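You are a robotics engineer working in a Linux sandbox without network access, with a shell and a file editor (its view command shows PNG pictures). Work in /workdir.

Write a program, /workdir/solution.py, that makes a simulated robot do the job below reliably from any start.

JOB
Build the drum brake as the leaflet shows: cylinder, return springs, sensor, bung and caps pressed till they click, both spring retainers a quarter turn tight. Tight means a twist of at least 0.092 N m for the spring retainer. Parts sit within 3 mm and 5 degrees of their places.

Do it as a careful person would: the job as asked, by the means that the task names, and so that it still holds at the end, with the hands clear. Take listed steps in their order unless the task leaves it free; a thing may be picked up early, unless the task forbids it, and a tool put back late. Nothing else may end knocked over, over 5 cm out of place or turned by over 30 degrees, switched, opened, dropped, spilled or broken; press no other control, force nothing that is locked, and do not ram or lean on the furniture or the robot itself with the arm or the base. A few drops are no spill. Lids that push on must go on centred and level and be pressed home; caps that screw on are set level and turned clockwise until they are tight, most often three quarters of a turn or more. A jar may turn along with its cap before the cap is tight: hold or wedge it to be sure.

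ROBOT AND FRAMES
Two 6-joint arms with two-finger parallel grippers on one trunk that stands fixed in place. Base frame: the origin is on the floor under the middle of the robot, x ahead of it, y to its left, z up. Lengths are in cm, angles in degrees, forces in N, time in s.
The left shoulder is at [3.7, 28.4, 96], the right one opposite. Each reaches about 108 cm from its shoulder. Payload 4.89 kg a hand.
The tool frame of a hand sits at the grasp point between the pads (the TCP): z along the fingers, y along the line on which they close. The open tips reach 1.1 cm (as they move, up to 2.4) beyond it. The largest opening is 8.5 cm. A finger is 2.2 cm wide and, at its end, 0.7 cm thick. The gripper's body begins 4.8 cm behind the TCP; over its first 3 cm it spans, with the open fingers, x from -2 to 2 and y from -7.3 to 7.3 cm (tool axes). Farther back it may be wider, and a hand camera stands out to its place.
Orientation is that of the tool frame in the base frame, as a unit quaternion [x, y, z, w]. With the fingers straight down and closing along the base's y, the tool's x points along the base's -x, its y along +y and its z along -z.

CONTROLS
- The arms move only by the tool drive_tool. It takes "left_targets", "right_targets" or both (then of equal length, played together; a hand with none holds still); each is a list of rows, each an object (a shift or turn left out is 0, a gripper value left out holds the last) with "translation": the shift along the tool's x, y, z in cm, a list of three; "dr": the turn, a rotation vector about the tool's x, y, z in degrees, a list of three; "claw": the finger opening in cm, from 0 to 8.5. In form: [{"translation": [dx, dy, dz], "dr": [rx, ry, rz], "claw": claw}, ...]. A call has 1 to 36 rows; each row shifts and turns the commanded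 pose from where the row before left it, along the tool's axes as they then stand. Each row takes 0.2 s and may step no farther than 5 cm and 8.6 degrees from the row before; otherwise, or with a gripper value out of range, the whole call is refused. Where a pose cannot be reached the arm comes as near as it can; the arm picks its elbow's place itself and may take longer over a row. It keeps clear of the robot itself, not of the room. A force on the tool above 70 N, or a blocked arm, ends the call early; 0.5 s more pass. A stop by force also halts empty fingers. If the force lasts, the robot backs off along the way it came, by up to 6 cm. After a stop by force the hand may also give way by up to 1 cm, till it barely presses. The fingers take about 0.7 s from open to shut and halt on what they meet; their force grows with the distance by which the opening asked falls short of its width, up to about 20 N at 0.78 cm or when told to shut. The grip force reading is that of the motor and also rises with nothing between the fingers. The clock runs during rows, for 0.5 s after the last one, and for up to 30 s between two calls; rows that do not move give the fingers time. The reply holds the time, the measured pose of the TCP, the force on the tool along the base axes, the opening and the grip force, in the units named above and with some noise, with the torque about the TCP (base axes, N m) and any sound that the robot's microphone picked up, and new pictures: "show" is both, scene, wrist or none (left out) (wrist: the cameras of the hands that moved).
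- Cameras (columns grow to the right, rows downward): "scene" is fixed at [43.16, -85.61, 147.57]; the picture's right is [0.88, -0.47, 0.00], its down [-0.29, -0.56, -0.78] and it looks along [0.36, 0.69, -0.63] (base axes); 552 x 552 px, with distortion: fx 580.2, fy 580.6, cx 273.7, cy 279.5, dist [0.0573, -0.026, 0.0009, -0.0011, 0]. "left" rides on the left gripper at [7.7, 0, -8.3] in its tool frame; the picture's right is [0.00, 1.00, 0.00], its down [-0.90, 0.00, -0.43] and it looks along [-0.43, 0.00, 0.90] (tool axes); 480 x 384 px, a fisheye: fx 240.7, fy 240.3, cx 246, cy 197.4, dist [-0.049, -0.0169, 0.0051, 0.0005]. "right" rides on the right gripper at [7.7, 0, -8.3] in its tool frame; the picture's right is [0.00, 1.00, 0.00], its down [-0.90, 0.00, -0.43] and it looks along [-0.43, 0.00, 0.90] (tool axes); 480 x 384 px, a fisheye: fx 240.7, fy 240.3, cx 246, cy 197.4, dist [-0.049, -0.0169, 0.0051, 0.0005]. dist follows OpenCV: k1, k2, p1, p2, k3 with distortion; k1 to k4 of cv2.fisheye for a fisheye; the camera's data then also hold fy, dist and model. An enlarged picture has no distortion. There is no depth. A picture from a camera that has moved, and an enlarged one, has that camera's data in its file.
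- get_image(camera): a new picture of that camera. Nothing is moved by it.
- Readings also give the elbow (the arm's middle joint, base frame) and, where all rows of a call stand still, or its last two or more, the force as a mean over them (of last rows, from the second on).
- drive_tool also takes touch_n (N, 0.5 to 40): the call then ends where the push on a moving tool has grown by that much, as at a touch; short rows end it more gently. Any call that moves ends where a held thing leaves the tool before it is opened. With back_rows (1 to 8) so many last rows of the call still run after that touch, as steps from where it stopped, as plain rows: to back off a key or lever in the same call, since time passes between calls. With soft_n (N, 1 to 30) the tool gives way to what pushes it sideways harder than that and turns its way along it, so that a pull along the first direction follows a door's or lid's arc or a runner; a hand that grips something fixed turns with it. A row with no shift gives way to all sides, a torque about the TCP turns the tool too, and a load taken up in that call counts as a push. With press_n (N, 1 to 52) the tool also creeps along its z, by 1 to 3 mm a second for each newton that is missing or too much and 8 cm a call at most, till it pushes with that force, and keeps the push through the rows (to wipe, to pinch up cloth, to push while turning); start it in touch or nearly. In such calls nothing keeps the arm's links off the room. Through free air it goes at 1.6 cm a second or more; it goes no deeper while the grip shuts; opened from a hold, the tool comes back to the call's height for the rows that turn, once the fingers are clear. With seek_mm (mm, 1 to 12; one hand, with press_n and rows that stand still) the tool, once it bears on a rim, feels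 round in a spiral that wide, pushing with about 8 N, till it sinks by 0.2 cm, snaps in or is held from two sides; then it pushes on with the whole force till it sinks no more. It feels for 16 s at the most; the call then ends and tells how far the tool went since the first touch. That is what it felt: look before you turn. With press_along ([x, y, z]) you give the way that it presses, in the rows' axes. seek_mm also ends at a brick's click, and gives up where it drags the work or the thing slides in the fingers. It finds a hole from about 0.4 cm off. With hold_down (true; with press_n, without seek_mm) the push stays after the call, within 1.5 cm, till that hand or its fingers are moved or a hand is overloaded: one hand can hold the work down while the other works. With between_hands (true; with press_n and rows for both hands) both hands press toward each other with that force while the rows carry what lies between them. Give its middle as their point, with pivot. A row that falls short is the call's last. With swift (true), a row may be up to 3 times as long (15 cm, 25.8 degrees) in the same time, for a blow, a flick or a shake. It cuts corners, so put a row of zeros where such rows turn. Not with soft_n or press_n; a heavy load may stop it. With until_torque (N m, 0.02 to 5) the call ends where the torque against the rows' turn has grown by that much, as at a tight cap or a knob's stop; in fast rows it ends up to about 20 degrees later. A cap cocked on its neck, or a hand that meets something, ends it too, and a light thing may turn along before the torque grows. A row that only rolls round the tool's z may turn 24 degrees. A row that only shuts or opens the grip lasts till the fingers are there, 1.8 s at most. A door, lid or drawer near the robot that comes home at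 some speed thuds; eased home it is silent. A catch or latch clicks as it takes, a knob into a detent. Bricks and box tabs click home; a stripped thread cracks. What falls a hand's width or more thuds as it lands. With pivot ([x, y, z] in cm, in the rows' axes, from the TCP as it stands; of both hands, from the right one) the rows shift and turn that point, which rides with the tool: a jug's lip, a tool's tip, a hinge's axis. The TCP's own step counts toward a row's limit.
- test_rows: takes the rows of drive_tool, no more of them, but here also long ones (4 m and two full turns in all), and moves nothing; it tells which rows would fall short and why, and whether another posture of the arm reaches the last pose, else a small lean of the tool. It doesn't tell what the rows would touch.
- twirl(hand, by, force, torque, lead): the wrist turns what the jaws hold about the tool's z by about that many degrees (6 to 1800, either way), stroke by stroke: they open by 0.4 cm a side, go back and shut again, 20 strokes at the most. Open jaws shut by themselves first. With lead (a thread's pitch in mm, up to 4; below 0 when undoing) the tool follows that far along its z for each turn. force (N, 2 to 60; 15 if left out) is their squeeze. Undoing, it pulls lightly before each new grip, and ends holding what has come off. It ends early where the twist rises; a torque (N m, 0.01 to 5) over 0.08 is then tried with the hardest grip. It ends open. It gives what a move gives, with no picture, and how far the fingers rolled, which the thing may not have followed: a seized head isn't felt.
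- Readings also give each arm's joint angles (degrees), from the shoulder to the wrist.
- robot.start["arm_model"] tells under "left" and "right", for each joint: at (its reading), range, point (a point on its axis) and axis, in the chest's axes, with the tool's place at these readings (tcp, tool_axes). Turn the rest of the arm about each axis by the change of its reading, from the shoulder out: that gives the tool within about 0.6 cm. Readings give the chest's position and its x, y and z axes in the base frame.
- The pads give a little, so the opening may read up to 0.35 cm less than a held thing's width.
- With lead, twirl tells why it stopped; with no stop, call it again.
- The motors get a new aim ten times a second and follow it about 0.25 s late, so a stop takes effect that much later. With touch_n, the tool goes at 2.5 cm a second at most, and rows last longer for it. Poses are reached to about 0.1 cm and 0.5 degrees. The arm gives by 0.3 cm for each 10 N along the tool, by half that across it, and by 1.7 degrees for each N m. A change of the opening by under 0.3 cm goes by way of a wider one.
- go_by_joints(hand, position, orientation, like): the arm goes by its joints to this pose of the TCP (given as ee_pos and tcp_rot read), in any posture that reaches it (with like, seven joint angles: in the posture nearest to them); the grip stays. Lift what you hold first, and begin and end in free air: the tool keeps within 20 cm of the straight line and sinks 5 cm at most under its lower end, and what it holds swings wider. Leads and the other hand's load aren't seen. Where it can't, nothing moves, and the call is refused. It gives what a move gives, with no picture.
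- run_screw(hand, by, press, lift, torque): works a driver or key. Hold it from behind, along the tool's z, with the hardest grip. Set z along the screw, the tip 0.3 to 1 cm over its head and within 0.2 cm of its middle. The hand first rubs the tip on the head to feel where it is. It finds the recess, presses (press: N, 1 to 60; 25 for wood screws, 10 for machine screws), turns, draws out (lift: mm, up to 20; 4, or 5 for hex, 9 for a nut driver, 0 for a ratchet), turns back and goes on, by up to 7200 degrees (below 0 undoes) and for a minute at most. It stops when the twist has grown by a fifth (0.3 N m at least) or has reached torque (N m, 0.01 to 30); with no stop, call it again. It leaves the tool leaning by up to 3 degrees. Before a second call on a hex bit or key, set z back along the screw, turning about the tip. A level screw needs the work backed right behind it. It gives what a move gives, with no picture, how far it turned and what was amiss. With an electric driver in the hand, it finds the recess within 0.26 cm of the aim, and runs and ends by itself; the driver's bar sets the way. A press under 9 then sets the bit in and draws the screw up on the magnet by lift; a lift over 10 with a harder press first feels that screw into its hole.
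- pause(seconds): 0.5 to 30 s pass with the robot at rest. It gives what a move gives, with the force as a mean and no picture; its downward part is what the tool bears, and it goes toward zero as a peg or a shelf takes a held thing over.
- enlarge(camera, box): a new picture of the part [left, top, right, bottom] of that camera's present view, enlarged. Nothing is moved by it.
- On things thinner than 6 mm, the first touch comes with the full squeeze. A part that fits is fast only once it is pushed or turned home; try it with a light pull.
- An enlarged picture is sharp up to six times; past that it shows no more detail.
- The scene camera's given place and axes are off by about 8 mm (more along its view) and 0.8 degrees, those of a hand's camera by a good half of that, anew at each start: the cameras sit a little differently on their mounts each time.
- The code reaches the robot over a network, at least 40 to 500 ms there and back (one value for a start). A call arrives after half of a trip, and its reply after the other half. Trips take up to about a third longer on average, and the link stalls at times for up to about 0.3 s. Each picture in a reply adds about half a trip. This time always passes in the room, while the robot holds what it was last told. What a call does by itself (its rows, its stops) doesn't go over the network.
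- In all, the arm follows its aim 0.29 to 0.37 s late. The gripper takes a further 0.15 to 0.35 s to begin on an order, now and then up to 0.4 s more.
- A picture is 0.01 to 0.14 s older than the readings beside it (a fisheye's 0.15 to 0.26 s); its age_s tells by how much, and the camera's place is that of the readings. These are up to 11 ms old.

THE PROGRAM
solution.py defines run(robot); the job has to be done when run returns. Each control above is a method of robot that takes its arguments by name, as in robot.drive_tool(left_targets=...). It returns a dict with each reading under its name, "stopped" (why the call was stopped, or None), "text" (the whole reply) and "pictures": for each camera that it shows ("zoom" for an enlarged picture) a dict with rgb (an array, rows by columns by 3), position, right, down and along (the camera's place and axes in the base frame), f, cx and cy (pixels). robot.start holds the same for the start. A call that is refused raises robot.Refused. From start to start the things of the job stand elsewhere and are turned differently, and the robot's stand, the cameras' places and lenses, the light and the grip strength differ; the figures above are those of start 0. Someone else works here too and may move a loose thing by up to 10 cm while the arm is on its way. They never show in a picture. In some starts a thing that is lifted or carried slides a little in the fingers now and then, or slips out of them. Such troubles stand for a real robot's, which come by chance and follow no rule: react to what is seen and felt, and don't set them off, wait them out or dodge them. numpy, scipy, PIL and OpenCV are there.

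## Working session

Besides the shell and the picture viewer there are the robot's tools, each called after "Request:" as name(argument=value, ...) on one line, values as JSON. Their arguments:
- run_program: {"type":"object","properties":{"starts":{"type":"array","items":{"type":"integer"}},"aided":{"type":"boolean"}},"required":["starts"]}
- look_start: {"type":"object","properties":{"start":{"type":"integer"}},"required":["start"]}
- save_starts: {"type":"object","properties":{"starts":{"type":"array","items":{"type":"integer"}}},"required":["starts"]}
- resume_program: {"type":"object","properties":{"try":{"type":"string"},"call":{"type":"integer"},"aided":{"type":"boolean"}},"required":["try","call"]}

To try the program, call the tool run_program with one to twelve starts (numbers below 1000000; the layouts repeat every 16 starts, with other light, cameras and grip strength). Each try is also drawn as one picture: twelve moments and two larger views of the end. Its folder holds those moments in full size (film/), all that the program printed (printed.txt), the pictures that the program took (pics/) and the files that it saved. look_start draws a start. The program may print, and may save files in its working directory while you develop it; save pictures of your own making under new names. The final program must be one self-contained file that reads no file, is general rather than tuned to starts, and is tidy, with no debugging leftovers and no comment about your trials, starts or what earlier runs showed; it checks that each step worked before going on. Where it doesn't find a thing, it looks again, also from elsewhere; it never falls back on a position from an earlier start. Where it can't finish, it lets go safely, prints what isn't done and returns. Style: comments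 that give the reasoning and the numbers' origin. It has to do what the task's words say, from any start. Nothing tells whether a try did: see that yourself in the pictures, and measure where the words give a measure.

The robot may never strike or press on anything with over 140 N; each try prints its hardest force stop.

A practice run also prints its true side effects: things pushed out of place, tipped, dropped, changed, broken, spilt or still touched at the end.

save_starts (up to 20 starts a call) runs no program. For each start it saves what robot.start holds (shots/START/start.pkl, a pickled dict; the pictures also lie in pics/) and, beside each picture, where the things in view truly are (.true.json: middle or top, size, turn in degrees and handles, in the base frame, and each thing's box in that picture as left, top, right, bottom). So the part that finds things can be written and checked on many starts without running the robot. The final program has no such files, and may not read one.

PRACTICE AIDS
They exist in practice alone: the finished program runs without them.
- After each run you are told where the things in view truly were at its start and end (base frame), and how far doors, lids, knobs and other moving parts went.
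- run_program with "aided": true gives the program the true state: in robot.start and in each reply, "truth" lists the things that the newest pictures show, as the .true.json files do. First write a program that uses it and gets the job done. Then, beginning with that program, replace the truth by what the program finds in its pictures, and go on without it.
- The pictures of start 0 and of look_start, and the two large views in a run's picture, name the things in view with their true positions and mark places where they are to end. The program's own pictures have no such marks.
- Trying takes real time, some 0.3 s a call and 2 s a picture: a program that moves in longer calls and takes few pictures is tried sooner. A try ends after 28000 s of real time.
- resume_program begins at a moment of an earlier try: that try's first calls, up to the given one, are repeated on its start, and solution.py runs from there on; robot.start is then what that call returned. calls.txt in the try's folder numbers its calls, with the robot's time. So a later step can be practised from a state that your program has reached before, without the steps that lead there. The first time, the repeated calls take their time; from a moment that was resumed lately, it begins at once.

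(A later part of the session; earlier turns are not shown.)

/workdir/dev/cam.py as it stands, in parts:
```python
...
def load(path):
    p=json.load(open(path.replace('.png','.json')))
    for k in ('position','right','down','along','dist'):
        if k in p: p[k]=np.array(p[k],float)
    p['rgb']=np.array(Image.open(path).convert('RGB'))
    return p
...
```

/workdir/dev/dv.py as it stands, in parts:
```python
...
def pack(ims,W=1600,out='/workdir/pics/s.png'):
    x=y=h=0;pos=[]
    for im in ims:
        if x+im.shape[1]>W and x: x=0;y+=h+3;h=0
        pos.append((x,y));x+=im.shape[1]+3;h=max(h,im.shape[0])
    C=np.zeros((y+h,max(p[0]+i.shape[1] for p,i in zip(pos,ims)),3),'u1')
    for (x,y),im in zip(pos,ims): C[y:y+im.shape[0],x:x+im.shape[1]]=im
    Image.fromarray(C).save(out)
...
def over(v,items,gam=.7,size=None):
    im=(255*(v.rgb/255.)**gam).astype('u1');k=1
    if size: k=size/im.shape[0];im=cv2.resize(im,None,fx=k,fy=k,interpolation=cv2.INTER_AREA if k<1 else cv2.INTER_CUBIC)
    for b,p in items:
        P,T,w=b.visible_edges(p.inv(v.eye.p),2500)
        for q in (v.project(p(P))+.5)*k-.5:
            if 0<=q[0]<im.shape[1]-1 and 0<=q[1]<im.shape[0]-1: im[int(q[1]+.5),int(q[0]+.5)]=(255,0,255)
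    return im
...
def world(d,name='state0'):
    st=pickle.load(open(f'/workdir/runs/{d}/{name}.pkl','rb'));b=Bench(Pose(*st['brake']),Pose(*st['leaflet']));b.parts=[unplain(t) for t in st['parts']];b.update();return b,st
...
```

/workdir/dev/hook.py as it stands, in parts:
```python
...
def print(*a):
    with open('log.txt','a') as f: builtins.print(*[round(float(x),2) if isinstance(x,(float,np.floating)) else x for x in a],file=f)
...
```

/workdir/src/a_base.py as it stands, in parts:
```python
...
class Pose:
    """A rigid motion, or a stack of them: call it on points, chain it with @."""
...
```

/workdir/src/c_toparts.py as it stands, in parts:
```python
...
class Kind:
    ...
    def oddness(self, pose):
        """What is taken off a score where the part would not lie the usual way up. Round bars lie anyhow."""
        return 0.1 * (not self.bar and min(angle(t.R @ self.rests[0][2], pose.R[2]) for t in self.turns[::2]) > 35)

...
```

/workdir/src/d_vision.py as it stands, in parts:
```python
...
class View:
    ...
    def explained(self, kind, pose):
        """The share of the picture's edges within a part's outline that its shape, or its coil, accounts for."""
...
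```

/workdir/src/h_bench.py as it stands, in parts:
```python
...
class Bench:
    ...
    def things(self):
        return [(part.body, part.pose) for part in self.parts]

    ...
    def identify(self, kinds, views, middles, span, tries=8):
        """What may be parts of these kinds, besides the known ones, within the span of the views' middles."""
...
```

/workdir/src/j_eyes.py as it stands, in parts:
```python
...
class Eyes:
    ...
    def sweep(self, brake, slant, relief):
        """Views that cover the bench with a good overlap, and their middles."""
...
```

```bash
cd /workdir; cat src/j_eyes.py src/k_work.py; cat dev/hook.py dev/t_build.py dev/dv.py dev/e_leads.py
```

```text
# ---------------------------------------------------------------------------- looking

SIGHTS = sight_line(*lattice(range(0, 360, 20), (25, 38, 50, 62, 75)).T)
SWEEP_SPAN = 14.5, 13


class Eyes:
    """Finds the parts with the hands' cameras: a sweep over the bench gives leads, close looks settle them."""

    def __init__(self, arms):
        self.arms = arms
        brake = locate_plate(arms)
        views, middles = self.sweep(brake, 0, Relief.level(brake.p[2] + 6))
        for arm, own in zip(arms, np.split(np.array(views), 2)):
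            arm.cast = np.median([chroma(view.rgb[::9, ::9]) for view in own], (0, 1, 2))
            for view in own:
                view.cast = arm.cast
        beyond = [Chart(view, at, 24) for view, at in zip(views, middles) if norm(at - brake(25 * Y)) < 35]
        leaflet = find_leaflet(beyond, brake)
        if leaflet is None:
            raise Trouble("the leaflet's stand, which the hands have to keep clear of, was not found")
        self.bench = Bench(brake, leaflet)
        self.leads = self.bench.identify(KINDS, views, middles, SWEEP_SPAN)

    def sweep(self, brake, slant, relief):
        """Views that cover the bench with a good overlap, and their middles."""
        views, middles = [], []
        for arm in self.arms:
            arm.other.park(relief)
            for ahead, aside in ((-9, 13), (19, 13), (19, 32), (19, 51), (-9, 51), (-9, 32)):
                middles.append(brake((-aside * arm.side, ahead, BENCH + 1.3)))
                views.append(overview(arm, middles[-1], slant, relief))
        return views, middles

    def viewpoints(self, part, radius, earlier):
        """(arm, tool pose) with a free view of the part from another side than before, the best first."""
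        middle, bench = part.middle, self.bench
        rays = part.pose(thinned(part.body.skin, 40))[:, None] - SIGHTS[:, None, None] * np.arange(0.5, 25, 0.5)[:, None]
        poor = (6 * (bench.relief.gap(rays, 0) < -0.1).mean(1) + abs(angle(SIGHTS, -Z) - 36) / 15
                + 3 * part.kind.bar * abs(SIGHTS @ part.pose.R[:, 0]))
        for view in earlier:
            poor += np.maximum(60 - angle(SIGHTS, middle - view.eye.p), 0) / 8
        sight, spin = lattice(range(len(SIGHTS)), range(0, 360, 30)).T
        choices, costs = [], []
        for arm, distance, off in itertools.product(self.arms, max(17, 2.3 * radius) * np.array([1, 1.3, 1.7]), (-10, 5, 21)):
            if abs(off - 5) + np.degrees(np.arcsin(radius / distance)) < 27:  # else the fingers are in the picture
                tools = arm.aimed(middle, distance, SIGHTS[sight], spin, off)
                way = (norm(tools.p - arm.pose.p) / 30 + angle(tools.z, arm.pose.z) / 80 + (angle(tools.z, -Z) / 55) ** 4
                       + abs(arm.posture(tools)[1] - arm.posture(arm.pose)[1]) / 120)
                choices.append((arm, tools))
                costs.append(poor[sight] + distance / 7 + way + arm.strain(tools, bench.skyline))
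        for i, j in zip(*cheapest(np.array(costs))):
            arm, tools = choices[i]
            if arm.headroom(tools[j], bench.skyline) > 1.5:
                yield arm, tools[j]

    def views_of(self, part, around):
        """Two views of where this part is thought to be, and of so many cm around it."""
        views, radius = [], part.body.radius + around
        while len(views) < 2:
            arm, tool = first(self.viewpoints(part, radius, views), 'there is no place from which to see it')
            if norm((arm.other.pose.p - part.middle)[:2]) < radius + 18:
                arm.other.park(self.bench.skyline)
            arm.travel(tool, self.bench.skyline, rest=2)
            views.append(arm.look(outline(part.body, part.pose, around)))
        return views

    def follow(self, lead):
        """The part that a close look shows at a lead, if any. The small round ones are easily taken for each other."""
        bench, views = self.bench, self.views_of(lead, 1.8)
        kinds = [kind for kind in KINDS if kind is lead.kind or kind.round and lead.kind.round]
        rivals = bench.identify(kinds, views, [lead.middle] * 2, (1.5, 1.5), tries=4)
        rivals.append(bench.judged(lead.kind, lead.pose, views, bench.parts))
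        top = max(part.score for part in rivals)
        best = {part.kind: part for part in sorted(rivals, key=SCORE) if part.kind is lead.kind or part.score > top - 0.15}
        return max((bench.polished(part, views) for part in best.values()), key=SCORE)

    def searches(self, kind, last):
        """Lists of leads: where it was last, round about there, and from ever new sweeps over the whole bench."""
        bench = self.bench
        if last:
            yield [last]
            middle = np.r_[last.middle[:2], bench.level + 1.3]
            arm = min(self.arms, key=lambda one: norm(one.base - middle))
            arm.other.park(bench.skyline)
            yield bench.identify([kind], [overview(arm, middle, 0, bench.skyline)], [middle], (13, 13))
        yield [lead for lead in self.leads if lead.kind is kind]
        for slant in (-10 * X, 9 * Y, -9 * Y):
            yield bench.identify([kind], *self.sweep(bench.brake, slant, bench.skyline), SWEEP_SPAN, tries=25)

    def find(self, kind, last=None):
        """Find a loose part of this kind that is not yet known; last is where it was lost sight of."""
        bench, tried = self.bench, []
        for leads in self.searches(kind, last):
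            for lead in sorted(leads, key=SCORE, reverse=True):
                if (lead is last or lead.score > 0.25) and not (
                        any(norm(lead.middle - other.middle) < 1.2 for other in tried)
                        or any(part.covers(lead.body, lead.pose, lead.middle + 40 * Z) for part in bench.parts)):
                    part = self.follow(lead)
                    tried += [lead, part]
                    if part.score + part.kind.oddness(part.pose) > SURE:
                        bench.update(add=part)
                        if part.kind is kind:
                            return part
        raise Trouble('it was not found')

    def take_stock(self):
        """Find all parts, the large ones first, so that the hands can keep clear of them."""
        for kind in sorted(KINDS, key=lambda one: -one.body.radius):
            while len(self.bench.loose(kind)) < len(kind.seats):
                self.find(kind)


def overview(arm, middle, slant, relief):
    """A view of 35 cm of the bench from 41 cm up; the hand leans a little, to reach farther."""
    lean = turn(Y, -15) @ frame(-arm.side * X, -Z) @ turn(Y, 8)
    up = 41 * Z + slant
    lean = swing(Z, up) @ lean
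    tool = Pose(middle + up - lean @ arm.mount.p, lean)
    while arm.posture(tool)[0] > REACH - 1:
        tool = tool.shifted(-unit((tool.p - arm.base) * (1, 1, 0)))
    arm.travel(tool, relief, claw=WIDE_OPEN, rest=2)
    return arm.look(middle + lattice((-17.5, 17.5), (-17.5, 17.5), [0]))


def outline(body, pose, around):
    """Points that span a body and so many cm around it."""
    return ball(pose(thinned(body.skin, 200))[:, None], around).reshape(-1, 3)


# ---------------------------------------------------------------------------- handling

def approach(tool):
    """The steepest way along which the pads can slide past the part's sides."""
    return unit(tool.R[2, 1] * tool.R[:, 1] - Z)


def heard_click(reply):
    return 'click' in reply['text'].lower()


class Fitter:
    """Brings the parts to their seats, one at a time."""

    def __init__(self, arms):
        self.arms, self.eyes = arms, Eyes(arms)
        self.bench = self.eyes.bench
        self.last = None  # the part in work, where it was last known to be

    def opening_at(self, tool, width, part):
        """How wide the jaws best open to get to this grasp and away from it; None if they cannot."""
        way = approach(tool)
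        for slack, margin in ((2.0, 0.7), (1.3, 0.5), (0.9, 0.3), (SLACK, 0)):
            hand = hand_at(round(min(width + slack, WIDE_OPEN), 1))
            points = np.vstack([tool.shifted(-back * way)(hand.fingers) for back in (0, 0.4, 0.8, 1.5, 2.5)])
            if self.bench.relief.gap(points, margin) > 0.04 and part.body.distance(part.pose.inv(points)).min() > 0.05:
                return min(width + slack, WIDE_OPEN)
        return None

    def way_out(self, part, tool, width):
        """The shortest level shift that draws a part from under the plate without meeting anything."""
        bench = self.bench
        points = part.pose(thinned(part.body.skin, 500)) + 0.25 * Z
        low = points[points[:, 2] < bench.brake.p[2] - 0.3]
        fingers = tool(thinned(hand_at(round(width, 1)).fingers, 100)) + 0.25 * Z
        options = []
        for way in bearing(np.arange(0, 360, 15)):
            cost = 0
            for length in np.arange(0, 16, 0.5):
                if (norm((low + length * way - bench.brake.p)[:, :2]) > PLATE_RADIUS + 0.7).all():
                    options.append((cost + length, length * way))
                    break
                moved = np.vstack([points, fingers]) + (length + 0.5) * way
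                cost += sum(5 * (body.distance(at.inv(moved), 0.1).min() < 0.05) for body, at in 4 * bench.fixed + bench.things())
        return min(options, key=lambda option: option[0])[1]

    def pick(self, part, plan):
        """Take the part up; the arm that holds it."""
        bench = self.bench
        self.last = part
        bench.update(remove=part)
        arm, tool, width, opening = first(
            ((arm, tool, width, opening) for arm, tool, width in itertools.islice(plan.pick_ups(part.pose), 400)
             for opening in [self.opening_at(tool, width, part)] if opening), 'no hand can get at it')
        way = approach(tool)
        arm.travel(tool.shifted(-4 * way), bench.skyline, claw=opening, rest=2)
        # Someone may have moved it meanwhile.
        view = arm.look(outline(part.body, part.pose, 0.6))
        fit = Fit(part.body, part.pose, [view], screens=bench.fixed + bench.things(),
                  belief=(part.pose, np.eye(3), np.array([0.2, 0.2, 0.01, 0.3, 0.3, 3])))
        print('  pre', arm.name, tool.z, opening, fit.score, fit.seen, part.kind.offset(fit.pose, part.pose))
        if fit.score < 0.35 or part.kind.offset(fit.pose, part.pose)[0] > 0.25:
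            raise Trouble('it is not where it was seen')
        for goal in (tool.shifted(-1.2 * way), tool):
            if arm.move(goal, pace=0.5, touch_n=5)['stopped'] and arm.pose.gap(tool)[0] > 0.25:
                raise Trouble('the fingers met something on their way down')
        arm.take(part, width)
        lifted = arm.pose.shifted(0.25 * Z)
        out = lifted.shifted(self.way_out(part, tool, width))
        if arm.move(lifted, out, out.shifted(-2.5 * way), pace=0.5, touch_n=15)['stopped']:
            raise Trouble('it did not come free')
        return arm

    def in_hand(self, arm, views, guesses):
        """The best fit of the held part. The pads square it up and centre it, but it may slide and turn on them."""
        give = np.array([0.6, 0.1, 0.6, 20, 20, 5])
        return max((Fit(arm.part.body, pose, views, belief=(pose, arm.pose.R, give), most=300) for pose in guesses), key=SCORE)

    def inspect(self, arm):
        """Measure how the part lies in the fingers: the hand's own camera looks between them from one side, the other's from the other."""
        skyline, other, kind = self.bench.skyline, arm.other, arm.part.kind
        station = Pose(self.bench.brake((0, -3, 13)), frame(arm.side * X, -Z))
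        arm.travel(station.shifted(max(2 - arm.headroom(station, skyline), 0) * Z), skyline)
        pose = arm.pose @ arm.hold
        post = other.aimed(pose(kind.body.centre), max(18, 2.9 * kind.body.radius), sight_line(90 * arm.side, 32), 90 + 90 * arm.side, 0)
        other.travel(post.shifted(max(1.5 - other.headroom(post, skyline), 0) * Z), skyline, claw=WIDE_OPEN, rest=2)
        views = [one.look(outline(kind.body, pose, 1.0)) for one in (arm, other)]
        fit = self.in_hand(arm, views, [pose])
        print('  insp', fit.score, fit.weakest, fit.seen, (arm.pose.inv @ fit.pose)(kind.body.centre) - arm.hold(kind.body.centre), rotvec(arm.pose.R.T @ fit.pose.R @ arm.hold.R.T), 'w', arm.opening)
        if fit.score < 0.35:
            raise Trouble('it could not be made out in the fingers')
        arm.hold = arm.pose.inv @ fit.pose
        other.park(skyline)

    def hand_over(self, giver, meeting, grasp, width):
        taker, part, skyline = giver.other, giver.part, self.bench.skyline
        giver.travel(meeting, skyline)
        part.pose = giver.pose @ giver.hold
        tool = part.pose @ grasp
        taker.travel(tool.advanced(-12), skyline, claw=width + 1.6)
        for goal in (tool.advanced(-2.5), tool):
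            if taker.move(goal, pace=0.5, touch_n=6)['stopped']:
                raise Trouble('the hands met while passing it over')
        taker.take(part, width)
        giver.let_go(giver.width + 1.6)
        giver.move(giver.pose.advanced(-12), pace=2)
        giver.park(skyline)
        return taker

    def set_down(self, arm, tool):
        part = arm.part
        arm.travel(tool.shifted(1.5 * Z), self.bench.skyline)
        arm.move(tool.shifted(-0.05 * Z), pace=0.2, touch_n=3)
        self.release(arm)
        return self.eyes.find(part.kind, part)

    def release(self, arm):
        arm.part.pose = arm.pose @ arm.hold
        arm.let_go(self.opening_at(arm.pose, arm.width, arm.part) or arm.width + SLACK)
        arm.move(arm.pose.shifted(-4 * approach(arm.pose)), pace=0.8)

    def insert(self, arm, goal, seat):
        kind, way = arm.part.kind, -seat.z
        start = goal.shifted(-(kind.depth + 0.35) * way)
        arm.travel(start.shifted(3 * Z), self.bench.skyline)

        def log(what, reply):
            print('  ', what, (arm.pose.p - goal.p) @ seat.R, arm.pose.gap(goal)[1], arm.force @ seat.R, arm.torque, reply['stopped'], 'CLICK' * heard_click(reply))
        log('start', arm.move(start, pace=0.5, touch_n=5))
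        arm.settle(start, free=way)
        reply = arm.move(goal, pace=0.2, touch_n=4)
        log('down', reply)
        reply = arm.press(way, 8, rows=5)
        log('p8', reply)
        if (goal.p - arm.pose.p) @ way > 0.4:
            reply = arm.press(way, 10, seek_mm=3)
            log('seek', reply)
            print(reply['text'])
        if kind.clicks:
            for force in (15, 25, 35):
                reply = arm.press(way, force, rows=5)
                log(f'p{force}', reply)
                if heard_click(reply):
                    print(reply['text'][-200:])
                    break
        if kind is RETAINER:
            for i in range(14):
                reply = arm.move(arm.pose.turned(turn(way, 10), seat.p), press_n=8, rest=2)
                log('turn', reply)
                if abs(arm.torque[2]) > 0.14:
                    break
        self.release(arm)

    def check(self, kind, seat):
        """The part as it is seen at its seat."""
        views = self.eyes.views_of(Part(kind, seat, 0), 1.0)
        return self.bench.judged(kind, seat, views, self.bench.parts, reaches=(0.5, 0.25, 0.12, 0.08))

    def fit(self, kind, seat):
        bench = self.bench
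        plan = Plan(kind, seat, self.arms, bench)
        part = max(bench.loose(kind), key=SCORE, default=None) or self.eyes.find(kind, self.last)
        arm = self.pick(part, plan)
        for _ in range(6):
            self.inspect(arm)
            step, where = plan.next_step(arm, arm.width)
            print('  step', step)
            if step == 'seat':
                break
            arm = self.hand_over(arm, *where) if step == 'hand over' else self.pick(self.set_down(arm, where), plan)
        self.insert(arm, where, seat)
        part = self.check(kind, seat)
        print('  check', part.score, (part.middle - seat(kind.body.centre)) @ seat.R, rotvec(seat.R.T @ kind.like(part.pose, seat).R))
        part.seated = True
        bench.update(add=part)
import glob,os,pickle,time,builtins,sys,traceback,json
for _f in sorted(glob.glob('/workdir/src/*.py')): exec(compile(open(_f).read(),_f,'exec'))
cv2.setNumThreads(1)
np.set_printoptions(precision=2,suppress=True,linewidth=190,legacy='1.25')
def print(*a):
    with open('log.txt','a') as f: builtins.print(*[round(float(x),2) if isinstance(x,(float,np.floating)) else x for x in a],file=f)
import re as _re
START=int(_re.search(r'start(\d+)',os.getcwd())[1])
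TAG=['v'];_N=[0];_look=Arm.look
def _l(self,points):
    v=_look(self,points);v.name=f'{_N[0]:03d}_{TAG[0]}_{sys._getframe(1).f_code.co_name}_{self.name}';_N[0]+=1
    pickle.dump(dict(rgb=v.rgb,f=v.f[0],cx=v.c[0],cy=v.c[1],cast=v.cast,eye=(v.eye.p,v.eye.R),tool=(self.pose.p,self.pose.R),hands=[(float(a.opening),a.pose.p,a.pose.R) for a in (self,self.other)]),open(v.name+'.pkl','wb'))
    return v
Arm.look=_l
class Counted:
    def __init__(s,r): s.r=r;s.n=0;s.start=r.start;s.Refused=r.Refused;s.last=r.start
    def __getattr__(s,k):
        def f(**a):
            out=getattr(s.r,k)(**a);s.n+=1
            if 'time_s' in out: s.last=out
            if out.get('truth'): s.truth=out['truth']
            return out
        return f
def P2(p): return (p.p,p.R)
def plain(p): return (KINDS.index(p.kind),p.pose.p,p.pose.R,p.score,p.seated)
def unplain(t):
    p=Part(KINDS[t[0]],Pose(t[1],t[2]),t[3]);p.seated=t[4];return p
def state(eyes): return dict(mounts=[P2(a.mount) for a in eyes.arms],casts=[a.cast for a in eyes.arms],brake=P2(eyes.bench.brake),leaflet=P2(eyes.bench.leaflet),parts=[plain(p) for p in eyes.bench.parts],leads=[plain(p) for p in eyes.leads])
TN={'brake piston':'piston','silver brake shoe':'silver shoe','blue brake shoe':'blue shoe','adjuster strut':'strut','yellow hold-down spring':'hold-down spring','handbrake lever':'lever','adjuster pawl':'pawl','white pivot cap':'pivot cap'}
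def truth(s): return json.load(open(glob.glob(f'/workdir/shots/{s%16}/pics/*scene*.true.json')[0]))['things']
def run(robot):
  try:
    robot=Counted(robot)
    A=[Arm(robot,'left'),Arm(robot,'right')];A[0].other,A[1].other=A[1],A[0]
    if RESUME:
        st=pickle.load(open(f'/workdir/runs/{RESUME[0]}/state{RESUME[1]}.pkl','rb'));robot.n=RESUME[1]
        F=Fitter.__new__(Fitter);F.arms=A;F.last=None;F.eyes=e=Eyes.__new__(Eyes);e.arms=A
        for a,m,c in zip(A,st['mounts'],st['casts']): a.mount=Pose(*m);a.cast=c
        F.bench=e.bench=Bench(Pose(*st['brake']),Pose(*st['leaflet']));e.bench.parts=[unplain(t) for t in st['parts']];e.bench.update();e.leads=[unplain(t) for t in st['leads']]
    else:
        F=Fitter(A);F.eyes.take_stock()
    for kind in KINDS:
        for i,seat in enumerate(kind.seats):
            if i<sum(p.seated and p.kind is kind for p in F.bench.parts): continue
            TAG[0]=kind.name.replace(' ','')[:7]
            pickle.dump(state(F.eyes),open(f'state{robot.n}.pkl','wb'));print('==',kind.name,robot.n,robot.last['time_s'])
            if kind.name==STOP: return
            F.fit(kind,F.bench.brake@seat)
    pickle.dump(state(F.eyes),open(f'state{robot.n}.pkl','wb'))
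    for a in A: a.park(F.bench.skyline)
  except Exception: print(traceback.format_exc())
_follow=Eyes.follow
def follow(self,lead):
    p=_follow(self,lead);print('  follow',lead.kind.name[:8],lead.score,'->',p.kind.name[:8],p.score,p.middle);return p
Eyes.follow=follow
_init=Arm.__init__
def init(self,robot,name):
    if RESUME:
        last=robot.start;robot.start=pickle.load(open(f'/workdir/dev/start{START}.pkl','rb'));_init(self,robot,name);robot.start=last
        self.read(last if 'time_s' in last else robot.r.pause(seconds=.5))
    else:
        pickle.dump(dict(robot.start),open(f'/workdir/dev/start{START}.pkl','wb'));_init(self,robot,name)
Arm.__init__=init
import glob,pickle,json,sys,os,time
for _f in sorted(glob.glob('/workdir/src/*.py')): exec(compile(open(_f).read(),_f,'exec'))
from PIL import Image
from sheet import sheet
np.set_printoptions(precision=3,suppress=True,linewidth=170,legacy='1.25')
CAL=pickle.load(open('/workdir/dev/cal.pkl','rb'))
if 'View' not in globals():
  class View:
    def __init__(s,pic,eye): s.rgb=pic['rgb'];s.eye=eye;s.f=np.array([pic['f'],pic.get('fy',pic['f'])]);s.c=np.array([pic['cx'],pic['cy']])
    def project(s,P):
        c=s.eye.inv(P);return c[...,:2]/c[...,2:]*s.f+s.c
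def lv(f,s=0):
    p=pickle.load(open(f if f[0]=='/' else '/workdir/runs/'+f+'.pkl','rb'));m,Q=CAL[s][p['hand']]
    T=Pose(p['tcp'],Rotation.from_quat(p['quat']).as_matrix())
    v=View(p,T@Pose(m,Q.as_matrix()));v.tool=T;v.width=p.get('width',8.5);return v
def grid(v,o,ex,ey,xr,yr,s,step=1,gam=.7):
    """ex to the right, ey up"""
    xs=np.arange(xr[0],xr[1],1/s);ys=np.arange(yr[1],yr[0],-1/s);u,w=np.meshgrid(xs,ys)
    m=v.project(np.array(o)+u[...,None]*np.array(ex)+w[...,None]*np.array(ey)).astype('f4')
    im=cv2.remap(v.rgb,m,None,cv2.INTER_CUBIC);im=(255*(im/255.)**gam).astype('u1');ov=im.copy()
    for a in np.arange(np.ceil(xr[0]/step)*step,xr[1],step): x=int(round((a-xr[0])*s));cv2.line(ov,(x,0),(x,9999),(0,255,255));cv2.putText(im,f'{a:g}',(x+1,10),0,.35,(255,0,0))
    for a in np.arange(np.ceil(yr[0]/step)*step,yr[1],step): y=int(round((yr[1]-a)*s));cv2.line(ov,(0,y),(9999,y),(0,255,255));cv2.putText(im,f'{a:g}',(0,y-1),0,.35,(255,0,0))
    return cv2.addWeighted(im,.75,ov,.25,0)
def pack(ims,W=1600,out='/workdir/pics/s.png'):
    x=y=h=0;pos=[]
    for im in ims:
        if x+im.shape[1]>W and x: x=0;y+=h+3;h=0
        pos.append((x,y));x+=im.shape[1]+3;h=max(h,im.shape[0])
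    C=np.zeros((y+h,max(p[0]+i.shape[1] for p,i in zip(pos,ims)),3),'u1')
    for (x,y),im in zip(pos,ims): C[y:y+im.shape[0],x:x+im.shape[1]]=im
    Image.fromarray(C).save(out)
def sdir(s): return glob.glob(f'/workdir/runs/00[89]_start{s}')[0]
def mosaic0(s,res=8):
    hub=CAL[s]['hub'];xs=np.arange(38,-28,-1/res);ys=np.arange(62,-64,-1/res)
    G=np.stack(np.meshgrid(xs+hub[0],ys+hub[1],[75.],indexing='ij'),-1)[:,:,0];best=np.full(G.shape[:2],1e9);out=np.zeros(G.shape,'u1')
    for f in sorted(glob.glob(sdir(s)+'/tile*.pkl')):
        v=lv(f,s);m=v.project(G).astype('f4');c=norm((G-v.eye.p)[...,:2])+.001*np.abs(m-240).max(-1);c[np.abs(m-239.5).max(-1)>238]=1e9
        k=c<best;out[k]=cv2.remap(v.rgb,m,None,cv2.INTER_LINEAR)[k];best[k]=c[k]
    return out
def over(v,items,gam=.7,size=None):
    im=(255*(v.rgb/255.)**gam).astype('u1');k=1
    if size: k=size/im.shape[0];im=cv2.resize(im,None,fx=k,fy=k,interpolation=cv2.INTER_AREA if k<1 else cv2.INTER_CUBIC)
    for b,p in items:
        P,T,w=b.visible_edges(p.inv(v.eye.p),2500)
        for q in (v.project(p(P))+.5)*k-.5:
            if 0<=q[0]<im.shape[1]-1 and 0<=q[1]<im.shape[0]-1: im[int(q[1]+.5),int(q[0]+.5)]=(255,0,255)
    return im
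import re
def dimfit(text,cases,rounds=4,reach=.12,step=.1,most=500,fixed=False,prior=.15):
    """text: expression with name=value list first; cases: [(pose,[views])]"""
    head,expr=text.split(';',1);names=[t.split('=')[0].strip() for t in head.split(',')];x=np.array([float(t.split('=')[1]) for t in head.split(',')]);x0=x.copy()
    def solids(x): return eval(expr,{**globals(),**dict(zip(names,x))})
    def pts(x): return np.vstack([s.pose(np.vstack(list(s.edges(step)))[:,0]) for s in solids(x)])
    from scipy.spatial import cKDTree
    poses=[c[0] for c in cases]
    for it in range(rounds):
        B=Body(solids(x),step);P0=pts(x);tree=cKDTree(P0);D=[]
        for i in range(len(x)):
            for e in(1e-4,-1e-4):
                P1=pts(x+e*np.eye(len(x))[i])
                if len(P1)==len(P0): D.append((P1-P0)/e);break
            else: D.append(P0*0);print('no derivative',names[i])
        D=np.array(D);n=len(x);N=np.zeros((n+6*len(cases),)*2);b=np.zeros(len(N));sc=[]
        r=reach*(1 if it<rounds/2 else .6)
        for k,(c,views) in enumerate(cases):
            if not fixed: f=Fit(B,poses[k],views,(.3,.12) if it==0 else (.08,),most=most);poses[k]=f.pose;sc.append(f.score)
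            for v in views:
                p=Probes(B,poses[k],v,r,(),most)
                if not len(p.place): continue
                off,w,met=p.match(poses[k],r/3);idx=tree.query(p.place)[1]
                J=np.zeros((len(off),len(N)));J[:,:n]=np.einsum('kij,ij->ik',D[:,idx],p.across@poses[k].R)
                if not fixed: J[:,n+6*k:n+6*k+6]=np.c_[p.across,np.cross(p.start-poses[k](B.centre),p.across)]
                N+=J.T@(J*w[:,None]);b+=J.T@(off*w)
        N+=np.eye(len(N))*.05;N[:n,:n]+=np.eye(n)*prior;b[:n]+=prior*(x0-x)
        d=np.linalg.solve(N,b);x=x+d[:n]
        for k in range(len(cases)):
            s=d[n+6*k:n+6*k+6];poses[k]=poses[k].turned(from_rotvec(np.degrees(s[3:])),poses[k](B.centre)).shifted(s[:3])
    print(', '.join(f'{a}={v:.3f}' for a,v in zip(names,x)),np.round(sc,2),[p.p for p in poses[:2]])
    return Body(solids(x),step),poses
def truth(s):
    return json.load(open(glob.glob(f'/workdir/shots/{s%16}/pics/*scene*.true.json')[0]))['things']
def lw(f):
    p=pickle.load(open(f,'rb'));v=View(p,Pose(*p['eye']));v.tool=Pose(*p['tool']);v.screens=[(hand_at(round(w,1)).body,Pose(a,b)) for w,a,b in p['hands']];v.name=os.path.basename(f)[:-4];return v
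def lws(pat): return [lw(f) for f in sorted(glob.glob('/workdir/runs/'+pat+'.pkl'))]
def tops(s):
    m,B=pickle.load(open('/workdir/dev/cal2.pkl','rb'))[s];vs=lws(f'01[12]_start{s}/*top*')
    for v in vs: v.eye=v.tool@Pose(*m[v.name.endswith('right')])
    return vs,Pose(*B)
TN={'wheel cylinder':'wheel cylinder','brake piston':'piston','silver brake shoe':'silver shoe','blue brake shoe':'blue shoe','adjuster strut':'strut','yellow hold-down spring':'hold-down spring','handbrake lever':'lever','adjuster pawl':'pawl','white pivot cap':'pivot cap'}
def crop(v,items,c,r,size=200,gam=.7):
    uv=v.project(c);h=r/v.pixel_size(c);k=size/(2*h)
    w=View(dict(f=v.f[0]*k,cx=(v.c[0]-uv[0])*k+size/2,cy=(v.c[1]-uv[1])*k+size/2),v.eye)
    w.rgb=cv2.warpAffine(v.rgb,np.array([[k,0,size/2-uv[0]*k],[0,k,size/2-uv[1]*k]]),(size,size),flags=cv2.INTER_CUBIC)
    return over(w,items,gam)
def label(im,t):
    im=np.ascontiguousarray(im);cv2.putText(im,t,(2,11),0,.4,(255,255,255),3);cv2.putText(im,t,(2,11),0,.4,(200,0,0));return im
def scene(s):
    vs,B=tops(s)
    for h in(vs[:6],vs[6:]):
        c=np.median(np.vstack([chroma(v.rgb[::9,::9]).reshape(-1,2) for v in h]),0)
        for v in h: v.cast=c
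    mids=[B([-y*sd,x,BENCH+1.3]) for sd in(1,-1) for x,y in ((-9,13),(19,13),(19,32),(19,51),(-9,51),(-9,32))]
    d=pickle.load(open(f'/workdir/dev/det{s}.pkl','rb'));b=Bench(B,Pose(*d[-1]));b.parts=[Part(KINDS[k],Pose(p,R),sc) for k,p,R,sc in d[:-1]]
    return vs,mids,b
def sub(f,a,b):
    f=glob.glob(f'/workdir/src/{f}*')[0];s=open(f).read();assert s.count(a)==1,(f,a,s.count(a));open(f,'w').write(s.replace(a,b))
class FakeRobot:
    start=pickle.load(open('/workdir/shots/0/start.pkl','rb'))
def arms():
    A=[Arm(FakeRobot,'left'),Arm(FakeRobot,'right')];A[0].other,A[1].other=A[1],A[0];return A
def lw(f):
    p=pickle.load(open(f,'rb'));v=View(p,Pose(*p['eye']));v.cast=p.get('cast');v.tool=Pose(*p['tool']);v.screens=[(hand_at(round(w,1)).body,Pose(a,b)) for w,a,b in p['hands']];v.name=os.path.basename(f)[:-4];return v
def unplain(t):
    p=Part(KINDS[t[0]],Pose(t[1],t[2]),t[3]);p.seated=t[4];return p
def world(d,name='state0'):
    st=pickle.load(open(f'/workdir/runs/{d}/{name}.pkl','rb'));b=Bench(Pose(*st['brake']),Pose(*st['leaflet']));b.parts=[unplain(t) for t in st['parts']];b.update();return b,st
def sweep(d,st,b):
    vs=lws(d+'/*sweep*')[:12]
    for v in vs: v.cast=st['casts'][v.name.endswith('right')]
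    return vs,[b.brake([-y*sd,x,BENCH+1.3]) for sd in(1,-1) for x,y in ((-9,13),(19,13),(19,32),(19,51),(-9,51),(-9,32))]
def rss():
from dv import *
from multiprocessing import Pool
cv2.setNumThreads(1)
R=pickle.load(open('close.pkl','rb'))
def truths(s):
    T=[(TN.get(x['name'],x['name']),np.array(x['centre'])) for x in truth(s)]
    ex=pickle.load(open('extra.pkl','rb')) if os.path.exists('extra.pkl') else {}
    for k in (BUNG,SENSOR):
        c=[unplain(r['res'][0][0]) for r in R if r['res'] and int(r['d'][9:])%16==s%16 and KINDS[r['res'][0][0][0]] is k and r['res'][0][0][3]>.62]
        if c: T.append((k.name,c[0].middle))
        elif (s%16,k.name) in ex: T.append((k.name,ex[s%16,k.name]))
    return T
def one(d):
    b,st=world(d,sorted(glob.glob(f'/workdir/runs/{d}/state*'))[0].split('/')[-1][:-4]);b.parts=[];b.update();s=int(d.split('start')[1]);vs,mids=sweep(d,st,b)
    L=b.identify(KINDS,vs,mids,SWEEP_SPAN) if 'new' in sys.argv else [unplain(t) for t in st['leads']];T=truths(s);out=[];ims=[]
    for k in KINDS:
        if not any(n==k.name for n,c in T): out.append(k.name+'?')
        for n,c in T:
            if n!=k.name: continue
            own=[p for p in L if p.kind is k];good=max([p for p in own if norm(p.middle-c)<1.5],key=SCORE,default=None);sc=good.score if good else 0
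            false=[p for p in own if p.score>sc and all(norm(p.middle-c2)>2.5 for n2,c2 in T if n2==n)]
            if sc<.45 or len(false)>2:
                out.append(f'{n[:8]} {sc:.2f}/{len(false)}');v=min([v for v in vs if v.shows(c,10)],key=lambda v:norm(v.eye.p-c))
                ims.append(label(crop(v,[(good.body,good.pose)] if good else [],c,k.body.radius+1,160),f'{s} '+out[-1]))
    return d[4:]+' '+', '.join(out),ims
if __name__=='__main__':
    ds=[os.path.basename(x) for p in (os.environ.get('RUNS') or '01[345]*').split() for x in sorted(glob.glob('/workdir/runs/'+p))]
    res=Pool(2).map(one,ds,1)
    for r,_ in res: print(r)
    pack(sum([i for _,i in res],[]),1640)
```

```bash
cd /workdir; sed -i "s#vs=lws(d+'/\*sweep\*')\[:12\]#vs=(lws(d+'/*sweep*') or lws(d+'/*overview*'))[:12]#" dev/dv.py; cat dv; cd dev; time python e_leads.py new
```

```text
#!/bin/bash
cd /workdir/dev; (echo "from dv import *"; cat) > /workdir/dev/_tmp_$$.py; python /workdir/dev/_tmp_$$.py "$@"; rm -f /workdir/dev/_tmp_$$.py
start0 bung 0.34/3, blue sho 0.41/0, hold-dow 0.33/0, spring r 0.42/1
start17 spring r 0.41/0
start18 piston 0.31/1
start19 piston 0.45/0, piston 0.42/0, spring r 0.28/4
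start20 wheel cy 0.32/0, lever 0.39/1
start21 pawl 0.42/2
start22 hold-dow 0.42/0
start23 wheel cy 0.45/0, blue sho 0.44/0
start25 spring r 0.45/4, spring r 0.00/14
start26 
start29 piston 0.02/10, bung 0.48/4
start30 hold-dow 0.42/0, spring r 0.27/6
start31 bung 0.00/8, hold-dow 0.45/0
start0 wheel cy 0.44/0, bung 0.00/8, blue sho 0.38/0, spring r 0.45/1
real	1m47.982s
user	3m30.134s
sys	0m0.959s
```

View /workdir/pics/s.png

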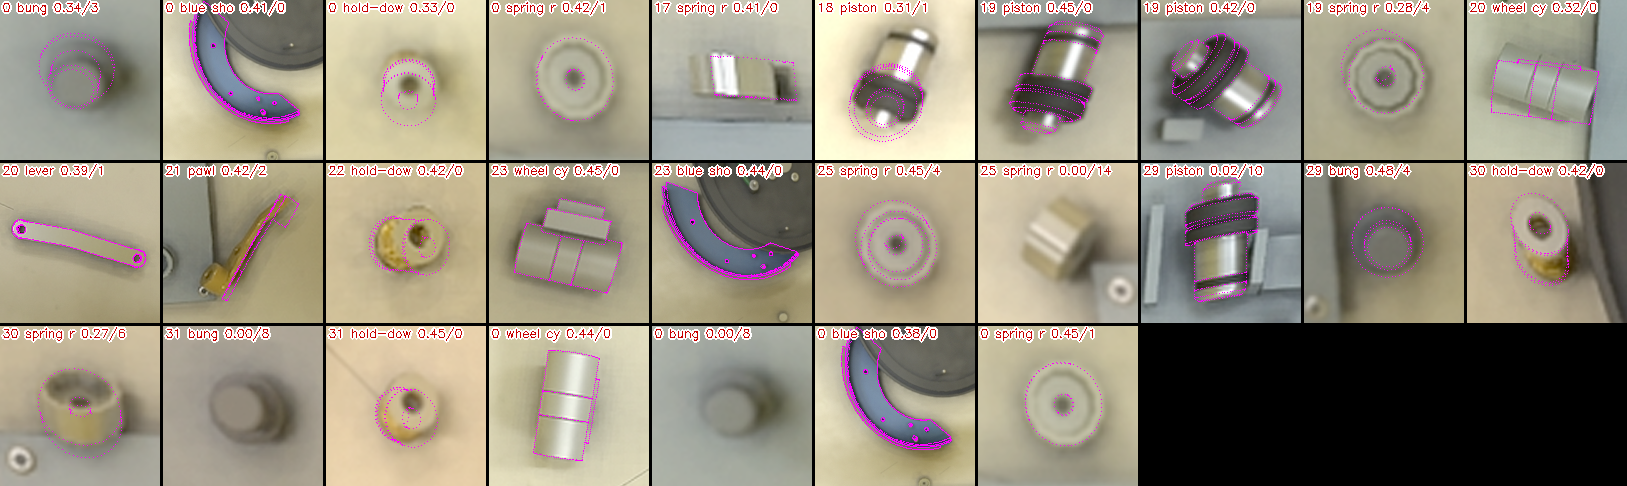

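```bash
cd /workdir; cat runs/015_start0/log.txt | head -60; ls runs/015_start0/*.pkl | wc -l; cat dev/e_close.py; cat dev/t_close.py
```

```text
  follow blue sho 0.38 -> blue sho 0.69 [ 73.48 -14.79  75.94]
  follow silver s 0.71 -> silver s 0.57 [83.12 12.41 75.91]
  follow strut 0.76 -> strut 0.8 [79.48 36.49 76.75]
  follow red retu 0.79 -> red retu 0.76 [83.63 36.2  75.54]
  follow lever 0.81 -> lever 0.68 [103.83 -40.33  74.57]
  follow green re 0.79 -> green re 0.75 [95.42 43.55 75.18]
  follow pawl 0.8 -> pawl 0.72 [ 89.6  -36.85  75.27]
  follow wheel cy 0.44 -> wheel cy 0.75 [101.6   29.95  76.14]
  follow sensor 0.67 -> sensor 0.82 [65.68 14.22 75.99]
  follow piston 0.7 -> piston 0.9 [61.23 45.   75.24]
  follow piston 0.64 -> piston 0.87 [77.29 47.47 75.22]
  follow hold-dow 0.6 -> hold-dow 0.75 [ 93.37 -19.81  75.05]
  follow hold-dow 0.58 -> hold-dow 0.75 [ 85.72 -58.2   75.02]
  follow bung 0.45 -> spring r 0.67 [ 73.55 -50.86  74.46]
  follow bung 0.39 -> pivot ca 0.84 [ 92.34 -50.21  74.5 ]
  follow bung 0.3 -> pivot ca 0.87 [ 87.8  -51.72  74.51]
  follow bung 0.46 -> bung 0.8 [ 67.22 -39.83  76.17]
  follow spring r 0.66 -> spring r 0.49 [92.4  10.27 74.95]
== wheel cylinder 162 375.8
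  pre left [ 0.42  0.19 -0.89] 4.7 0.81 1.0 (0.061225111163671374, 0.0077259548853473884)
Traceback (most recent call last):
  File "<string>", line 18, in run
  File "/workdir/src/k_work.py", line 167, in fit
    self.inspect(arm)
    ~~~~~~~~~~~~^^^^^
  File "/workdir/src/k_work.py", line 88, in inspect
    other.travel(post.shifted(max(1.5 - other.headroom(post, skyline), 0) * Z), skyline, claw=WIDE_OPEN, rest=2)
    ~~~~~~~~~~~~^^^^^^^^^^^^^^^^^^^^^^^^^^^^^^^^^^^^^^^^^^^^^^^^^^^^^^^^^^^^^^^^^^^^^^^^^^^^^^^^^^^^^^^^^^^^^^^^
  File "/workdir/src/e_arm.py", line 191, in travel
    raise Trouble('the arms are in each other\'s way')
<run_path>.Trouble: the arms are in each other's way

77
from dv import *
from multiprocessing import Pool
cv2.setNumThreads(1)
def one(d):
    b,st=world(d);s=int(d.split('start')[1]);out=[]
    for tag,t,names in pickle.load(open(f'/workdir/runs/{d}/cases.pkl','rb')):
        lead=unplain(t);vs=[lw(f'/workdir/runs/{d}/{n}.pkl') for n in names]
        if len(sys.argv)>1 and not any(a in lead.kind.name for a in sys.argv[1:]): continue
        for v in vs:
            k=v.pixel_size(lead.middle)/float(os.environ.get('PX',.001))
            if k<1:
                n=round(480*k);k=n/480;v.rgb=cv2.resize(v.rgb,(n,n),interpolation=cv2.INTER_AREA);v.f=v.f*k;v.c=(v.c+.5)*k-.5
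        kinds=[k for k in KINDS if k is lead.kind or k.round and lead.kind.round];t0=time.process_time()
        found,every=b.identify(kinds,vs,[lead.middle]*2,(1.5,1.5),[],tries=4)
        best={}
        for p in sorted(every,key=lambda p:p.score): best[p.kind]=p
        top=max([p.score for p in best.values()] or [0]);best={k:b.polished(p,vs) for k,p in best.items() if k is lead.kind or p.score>top-.15}
        out.append(dict(d=d,tag=tag,names=names,lead=t,t=time.process_time()-t0,res=[((KINDS.index(p.kind),p.pose.p,p.pose.R,p.score,0),np.mean([v.explained(p.kind,p.pose) for v in vs]),min([norm(p.middle-x['centre']) for x in truth(s) if TN.get(x['name'],x['name'])==p.kind.name] or [-1])) for p in sorted(best.values(),key=lambda p:-p.score)],near=min([(norm(lead.middle-x['centre']),TN.get(x['name'],x['name'])) for x in truth(s)])))
    return out
if __name__=='__main__':
    R=sum(Pool(2).map(one,['013_start0']+[os.path.basename(x) for x in sorted(glob.glob('/workdir/runs/014*'))],1),[])
    pickle.dump(R,open('close.pkl','wb'))
    for k in KINDS:
        rows=[r for r in R if r['tag']=='T' and r['near'][1]==k.name and r['near'][0]<1.5 and KINDS[r['lead'][0]] is k]
        own=[[x for x in r['res'] if KINDS[x[0][0]] is k] for r in rows];own=np.array([(o[0][0][3],o[0][1],o[0][2]) if o else (0,0,9) for o in own])
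        oth=[max([x[0][3] for x in r['res'] if KINDS[x[0][0]] is not k] or [0]) for r in rows]
        if rows: print(k.name[:8].ljust(8),len(rows),'score',np.percentile(own[:,0],[0,10,50]).round(2),'expl',np.percentile(own[:,1],[0,10,50]).round(2),'err',np.percentile(own[:,2],[50,90,100]).round(2),'rival',np.percentile(oth,[50,100]).round(2),'lost',(own[:,0]<oth).sum(),'t',round(np.mean([r['t'] for r in rows]),1))
    F=[r['res'][0] for r in R if r['res'] and r['res'][0][2]>1.5];print('false',sorted([(round(x[0][3],2),KINDS[x[0][0]].name[:8],round(x[1],2)) for x in F])[::-1][:12])
def run(robot):
  try:
    robot=Counted(robot)
    A=[Arm(robot,'left'),Arm(robot,'right')];A[0].other,A[1].other=A[1],A[0]
    _cal=calibrate
    def cal(*a):
        r=_cal(*a);print('cal',r[1].p,[x.force for x in A],robot.last['text'][:0]);return r
    globals()['calibrate']=cal
    eyes=Eyes(A);print('survey',robot.n,robot.last['time_s'],time.process_time())
    pickle.dump(state(eyes),open('state0.pkl','wb'))
    todo=[]
    for t in truth(START):
        k=[k for k in KINDS if k.name==TN.get(t['name'],t['name'])][0];c=np.array(t['centre'])
        near=sorted([p for p in eyes.leads if p.kind is k and norm(p.middle-c)<1.5],key=lambda p:-p.score)
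        if not near: print('no lead',k.name)
        todo.append((near[0] if near else Part(k,Pose(c-k.body.centre),0),'T'))
    for k in (BUNG,SENSOR): todo.append((max([p for p in eyes.leads if p.kind is k],key=lambda p:p.score),'T'))
    for p in sorted(eyes.leads,key=lambda p:-p.score):
        if len(todo)<23 and all(norm(p.middle-q.middle)>3 for q,_ in todo): todo.append((p,'F'))
    cases=[]
    for p,tag in sorted(todo,key=lambda x:-x[0].middle[1]):
        TAG[0]=tag+p.kind.name.replace(' ','')[:6]
        try: cases.append((tag,plain(p),[v.name for v in eyes.close_views(p,1.8)]))
        except Trouble as e: print('trouble',p.kind.name,p.middle,e)
    pickle.dump(cases,open('cases.pkl','wb'))
    import resource;print('done',robot.n,robot.last['time_s'],time.process_time(),resource.getrusage(0).ru_maxrss/1e3)
  except Exception: print(traceback.format_exc())
```

```bash
cd /workdir; ./dv <<'E'
b,st=world('015_start0','state162')
p=b.parts[-1];vs=lws('015_start0/*views_of*')[-2:]
print(p.kind.name,p.score,[v.explained(p.kind,p.pose) for v in vs])
pack([over(v,[(p.body,p.pose)]+b.things()[1:2]) for v in vs])
R=pickle.load(open('close.pkl','rb'))
for r in R:
    if r['res']:
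        t,e,err=r['res'][0];k=KINDS[t[0]]
        if (k.round and t[3]<.66 and t[3]>.38) or (not k.round and .3<t[3]<.56): print(r['d'],r['tag'],k.name,round(t[3],2),'odd',k.oddness(Pose(t[1],t[2])),'expl',round(e,2),'err',round(err,2))
vs,mids=sweep('015_start0',st,b)
b.parts=b.parts[:11]
import cProfile
cProfile.run('L=b.identify([BUNG],vs,mids,SWEEP_SPAN,tries=20)','/tmp/prof')
import pstats;pstats.Stats('/tmp/prof').sort_stats('cumtime').print_stats(14)
print([(round(p.score,2),p.middle) for p in sorted(L,key=SCORE)[-5:]])
E
```

```text
spring retainer 0.4939340418088747 [0.47449213276793945, 0.49504444347087967]
013_start0 F strut 0.35 odd 0.0 expl 0.96 err 2.25
013_start0 F silver shoe 0.53 odd 0.0 expl 0.41 err 1.5
013_start0 F silver shoe 0.52 odd 0.0 expl 0.4 err 1.92
013_start0 T spring retainer 0.66 odd 0.0 expl 0.85 err 0.09
014_start17 F green return spring 0.35 odd 0.0 expl 0.9 err 1.77
014_start17 F silver shoe 0.47 odd 0.0 expl 0.41 err 1.78
014_start17 T spring retainer 0.66 odd 0.1 expl 0.7 err 0.05
014_start18 F blue shoe 0.37 odd 0.0 expl 0.78 err 4.24
014_start19 F pawl 0.37 odd 0.1 expl 0.96 err 62.16
014_start19 F silver shoe 0.52 odd 0.0 expl 0.38 err 2.53
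014_start19 F silver shoe 0.49 odd 0.0 expl 0.46 err 1.86
014_start19 F blue shoe 0.41 odd 0.0 expl 0.71 err 2.03
014_start20 F silver shoe 0.51 odd 0.0 expl 0.43 err 1.95
014_start20 F pivot cap 0.64 odd 0.0 expl 0.7 err 12.14
014_start20 F pivot cap 0.47 odd 0.0 expl 0.55 err 16.19
014_start21 F wheel cylinder 0.3 odd 0.0 expl 0.7 err 3.31
014_start21 F strut 0.43 odd 0.0 expl 0.96 err 2.22
014_start22 F silver shoe 0.5 odd 0.0 expl 0.47 err 2.01
014_start22 F blue shoe 0.47 odd 0.0 expl 0.85 err 1.74
014_start22 F bung 0.38 odd 0.0 expl 0.65 err -1
014_start23 T wheel cylinder 0.48 odd 0.1 expl 0.52 err 0.12
014_start23 F red return spring 0.45 odd 0.0 expl 0.96 err 2.46
014_start23 F silver shoe 0.51 odd 0.0 expl 0.49 err 1.98
014_start23 F silver shoe 0.51 odd 0.0 expl 0.44 err 1.95
014_start23 T lever 0.54 odd 0.0 expl 0.83 err 0.04
014_start25 F pawl 0.31 odd 0.1 expl 0.96 err 72.15
014_start25 F blue shoe 0.42 odd 0.0 expl 0.85 err 1.85
014_start25 T spring retainer 0.65 odd 0.1 expl 0.68 err 0.1
014_start25 F pivot cap 0.39 odd 0.0 expl 0.52 err 17.61
014_start26 F pawl 0.34 odd 0.1 expl 0.97 err 67.07
014_start26 F pawl 0.35 odd 0.0 expl 0.91 err 61.51
014_start26 F red return spring 0.51 odd 0.0 expl 0.95 err 1.47
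014_start29 F red return spring 0.44 odd 0.0 expl 0.96 err 2.54
014_start29 F silver shoe 0.5 odd 0.0 expl 0.41 err 1.87
014_start29 T spring retainer 0.64 odd 0.0 expl 0.83 err 0.05
014_start29 T hold-down spring 0.52 odd 0.1 expl 0.98 err 0.07
014_start30 F pivot cap 0.39 odd 0.0 expl 0.76 err 75.62
014_start30 F strut 0.41 odd 0.0 expl 0.94 err 4.01
014_start30 F strut 0.34 odd 0.0 expl 0.9 err 3.67
014_start30 T spring retainer 0.64 odd 0.0 expl 0.8 err 0.07
014_start30 T spring retainer 0.63 odd 0.1 expl 0.84 err 0.05
014_start31 F pawl 0.31 odd 0.1 expl 0.99 err 89.33
014_start31 F pivot cap 0.43 odd 0.0 expl 0.5 err 19.43
Tue Dec 22 15:01:04 2026    /tmp/prof

         942200 function calls (942152 primitive calls) in 2.235 seconds

   Ordered by: cumulative time
   List reduced from 365 to 14 due to restriction <14>

   ncalls  tottime  percall  cumtime  percall filename:lineno(function)
        1    0.000    0.000    2.235    2.235 {built-in method builtins.exec}
        1    0.000    0.000    2.235    2.235 <string>:1(<module>)
        1    0.001    0.001    2.234    2.234 /workdir/src/h_bench.py:111(identify)
       12    0.217    0.018    1.146    0.096 /workdir/src/g_search.py:10(__init__)
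      268    0.004    0.000    0.511    0.002 /workdir/src/g_search.py:57(guesses)
      407    0.033    0.000    0.465    0.001 /workdir/src/b_solids.py:232(visible_edges)
      977    0.157    0.000    0.439    0.000 /workdir/src/b_solids.py:226(hides)
      652    0.149    0.000    0.418    0.001 /workdir/src/g_search.py:72(slide)
       20    0.001    0.000    0.409    0.020 /workdir/src/h_bench.py:85(judged)
       20    0.001    0.000    0.381    0.019 /workdir/src/d_vision.py:179(__init__)
    40822    0.295    0.000    0.295    0.000 {method 'reduce' of 'numpy.ufunc' objects}
     1086    0.114    0.000    0.248    0.000 /workdir/src/b_solids.py:181(distance)
      132    0.018    0.000    0.238    0.002 /workdir/src/d_vision.py:132(__init__)


[(0.39, array([ 92.414, -50.27 ,  74.249])), (0.42, array([ 93.447, -19.819,  75.369])), (0.44, array([ 67.193, -39.829,  76.141])), (0.45, array([ 73.621, -50.833,  74.349])), (0.5, array([ 77.779, -28.099,  75.229]))]
```

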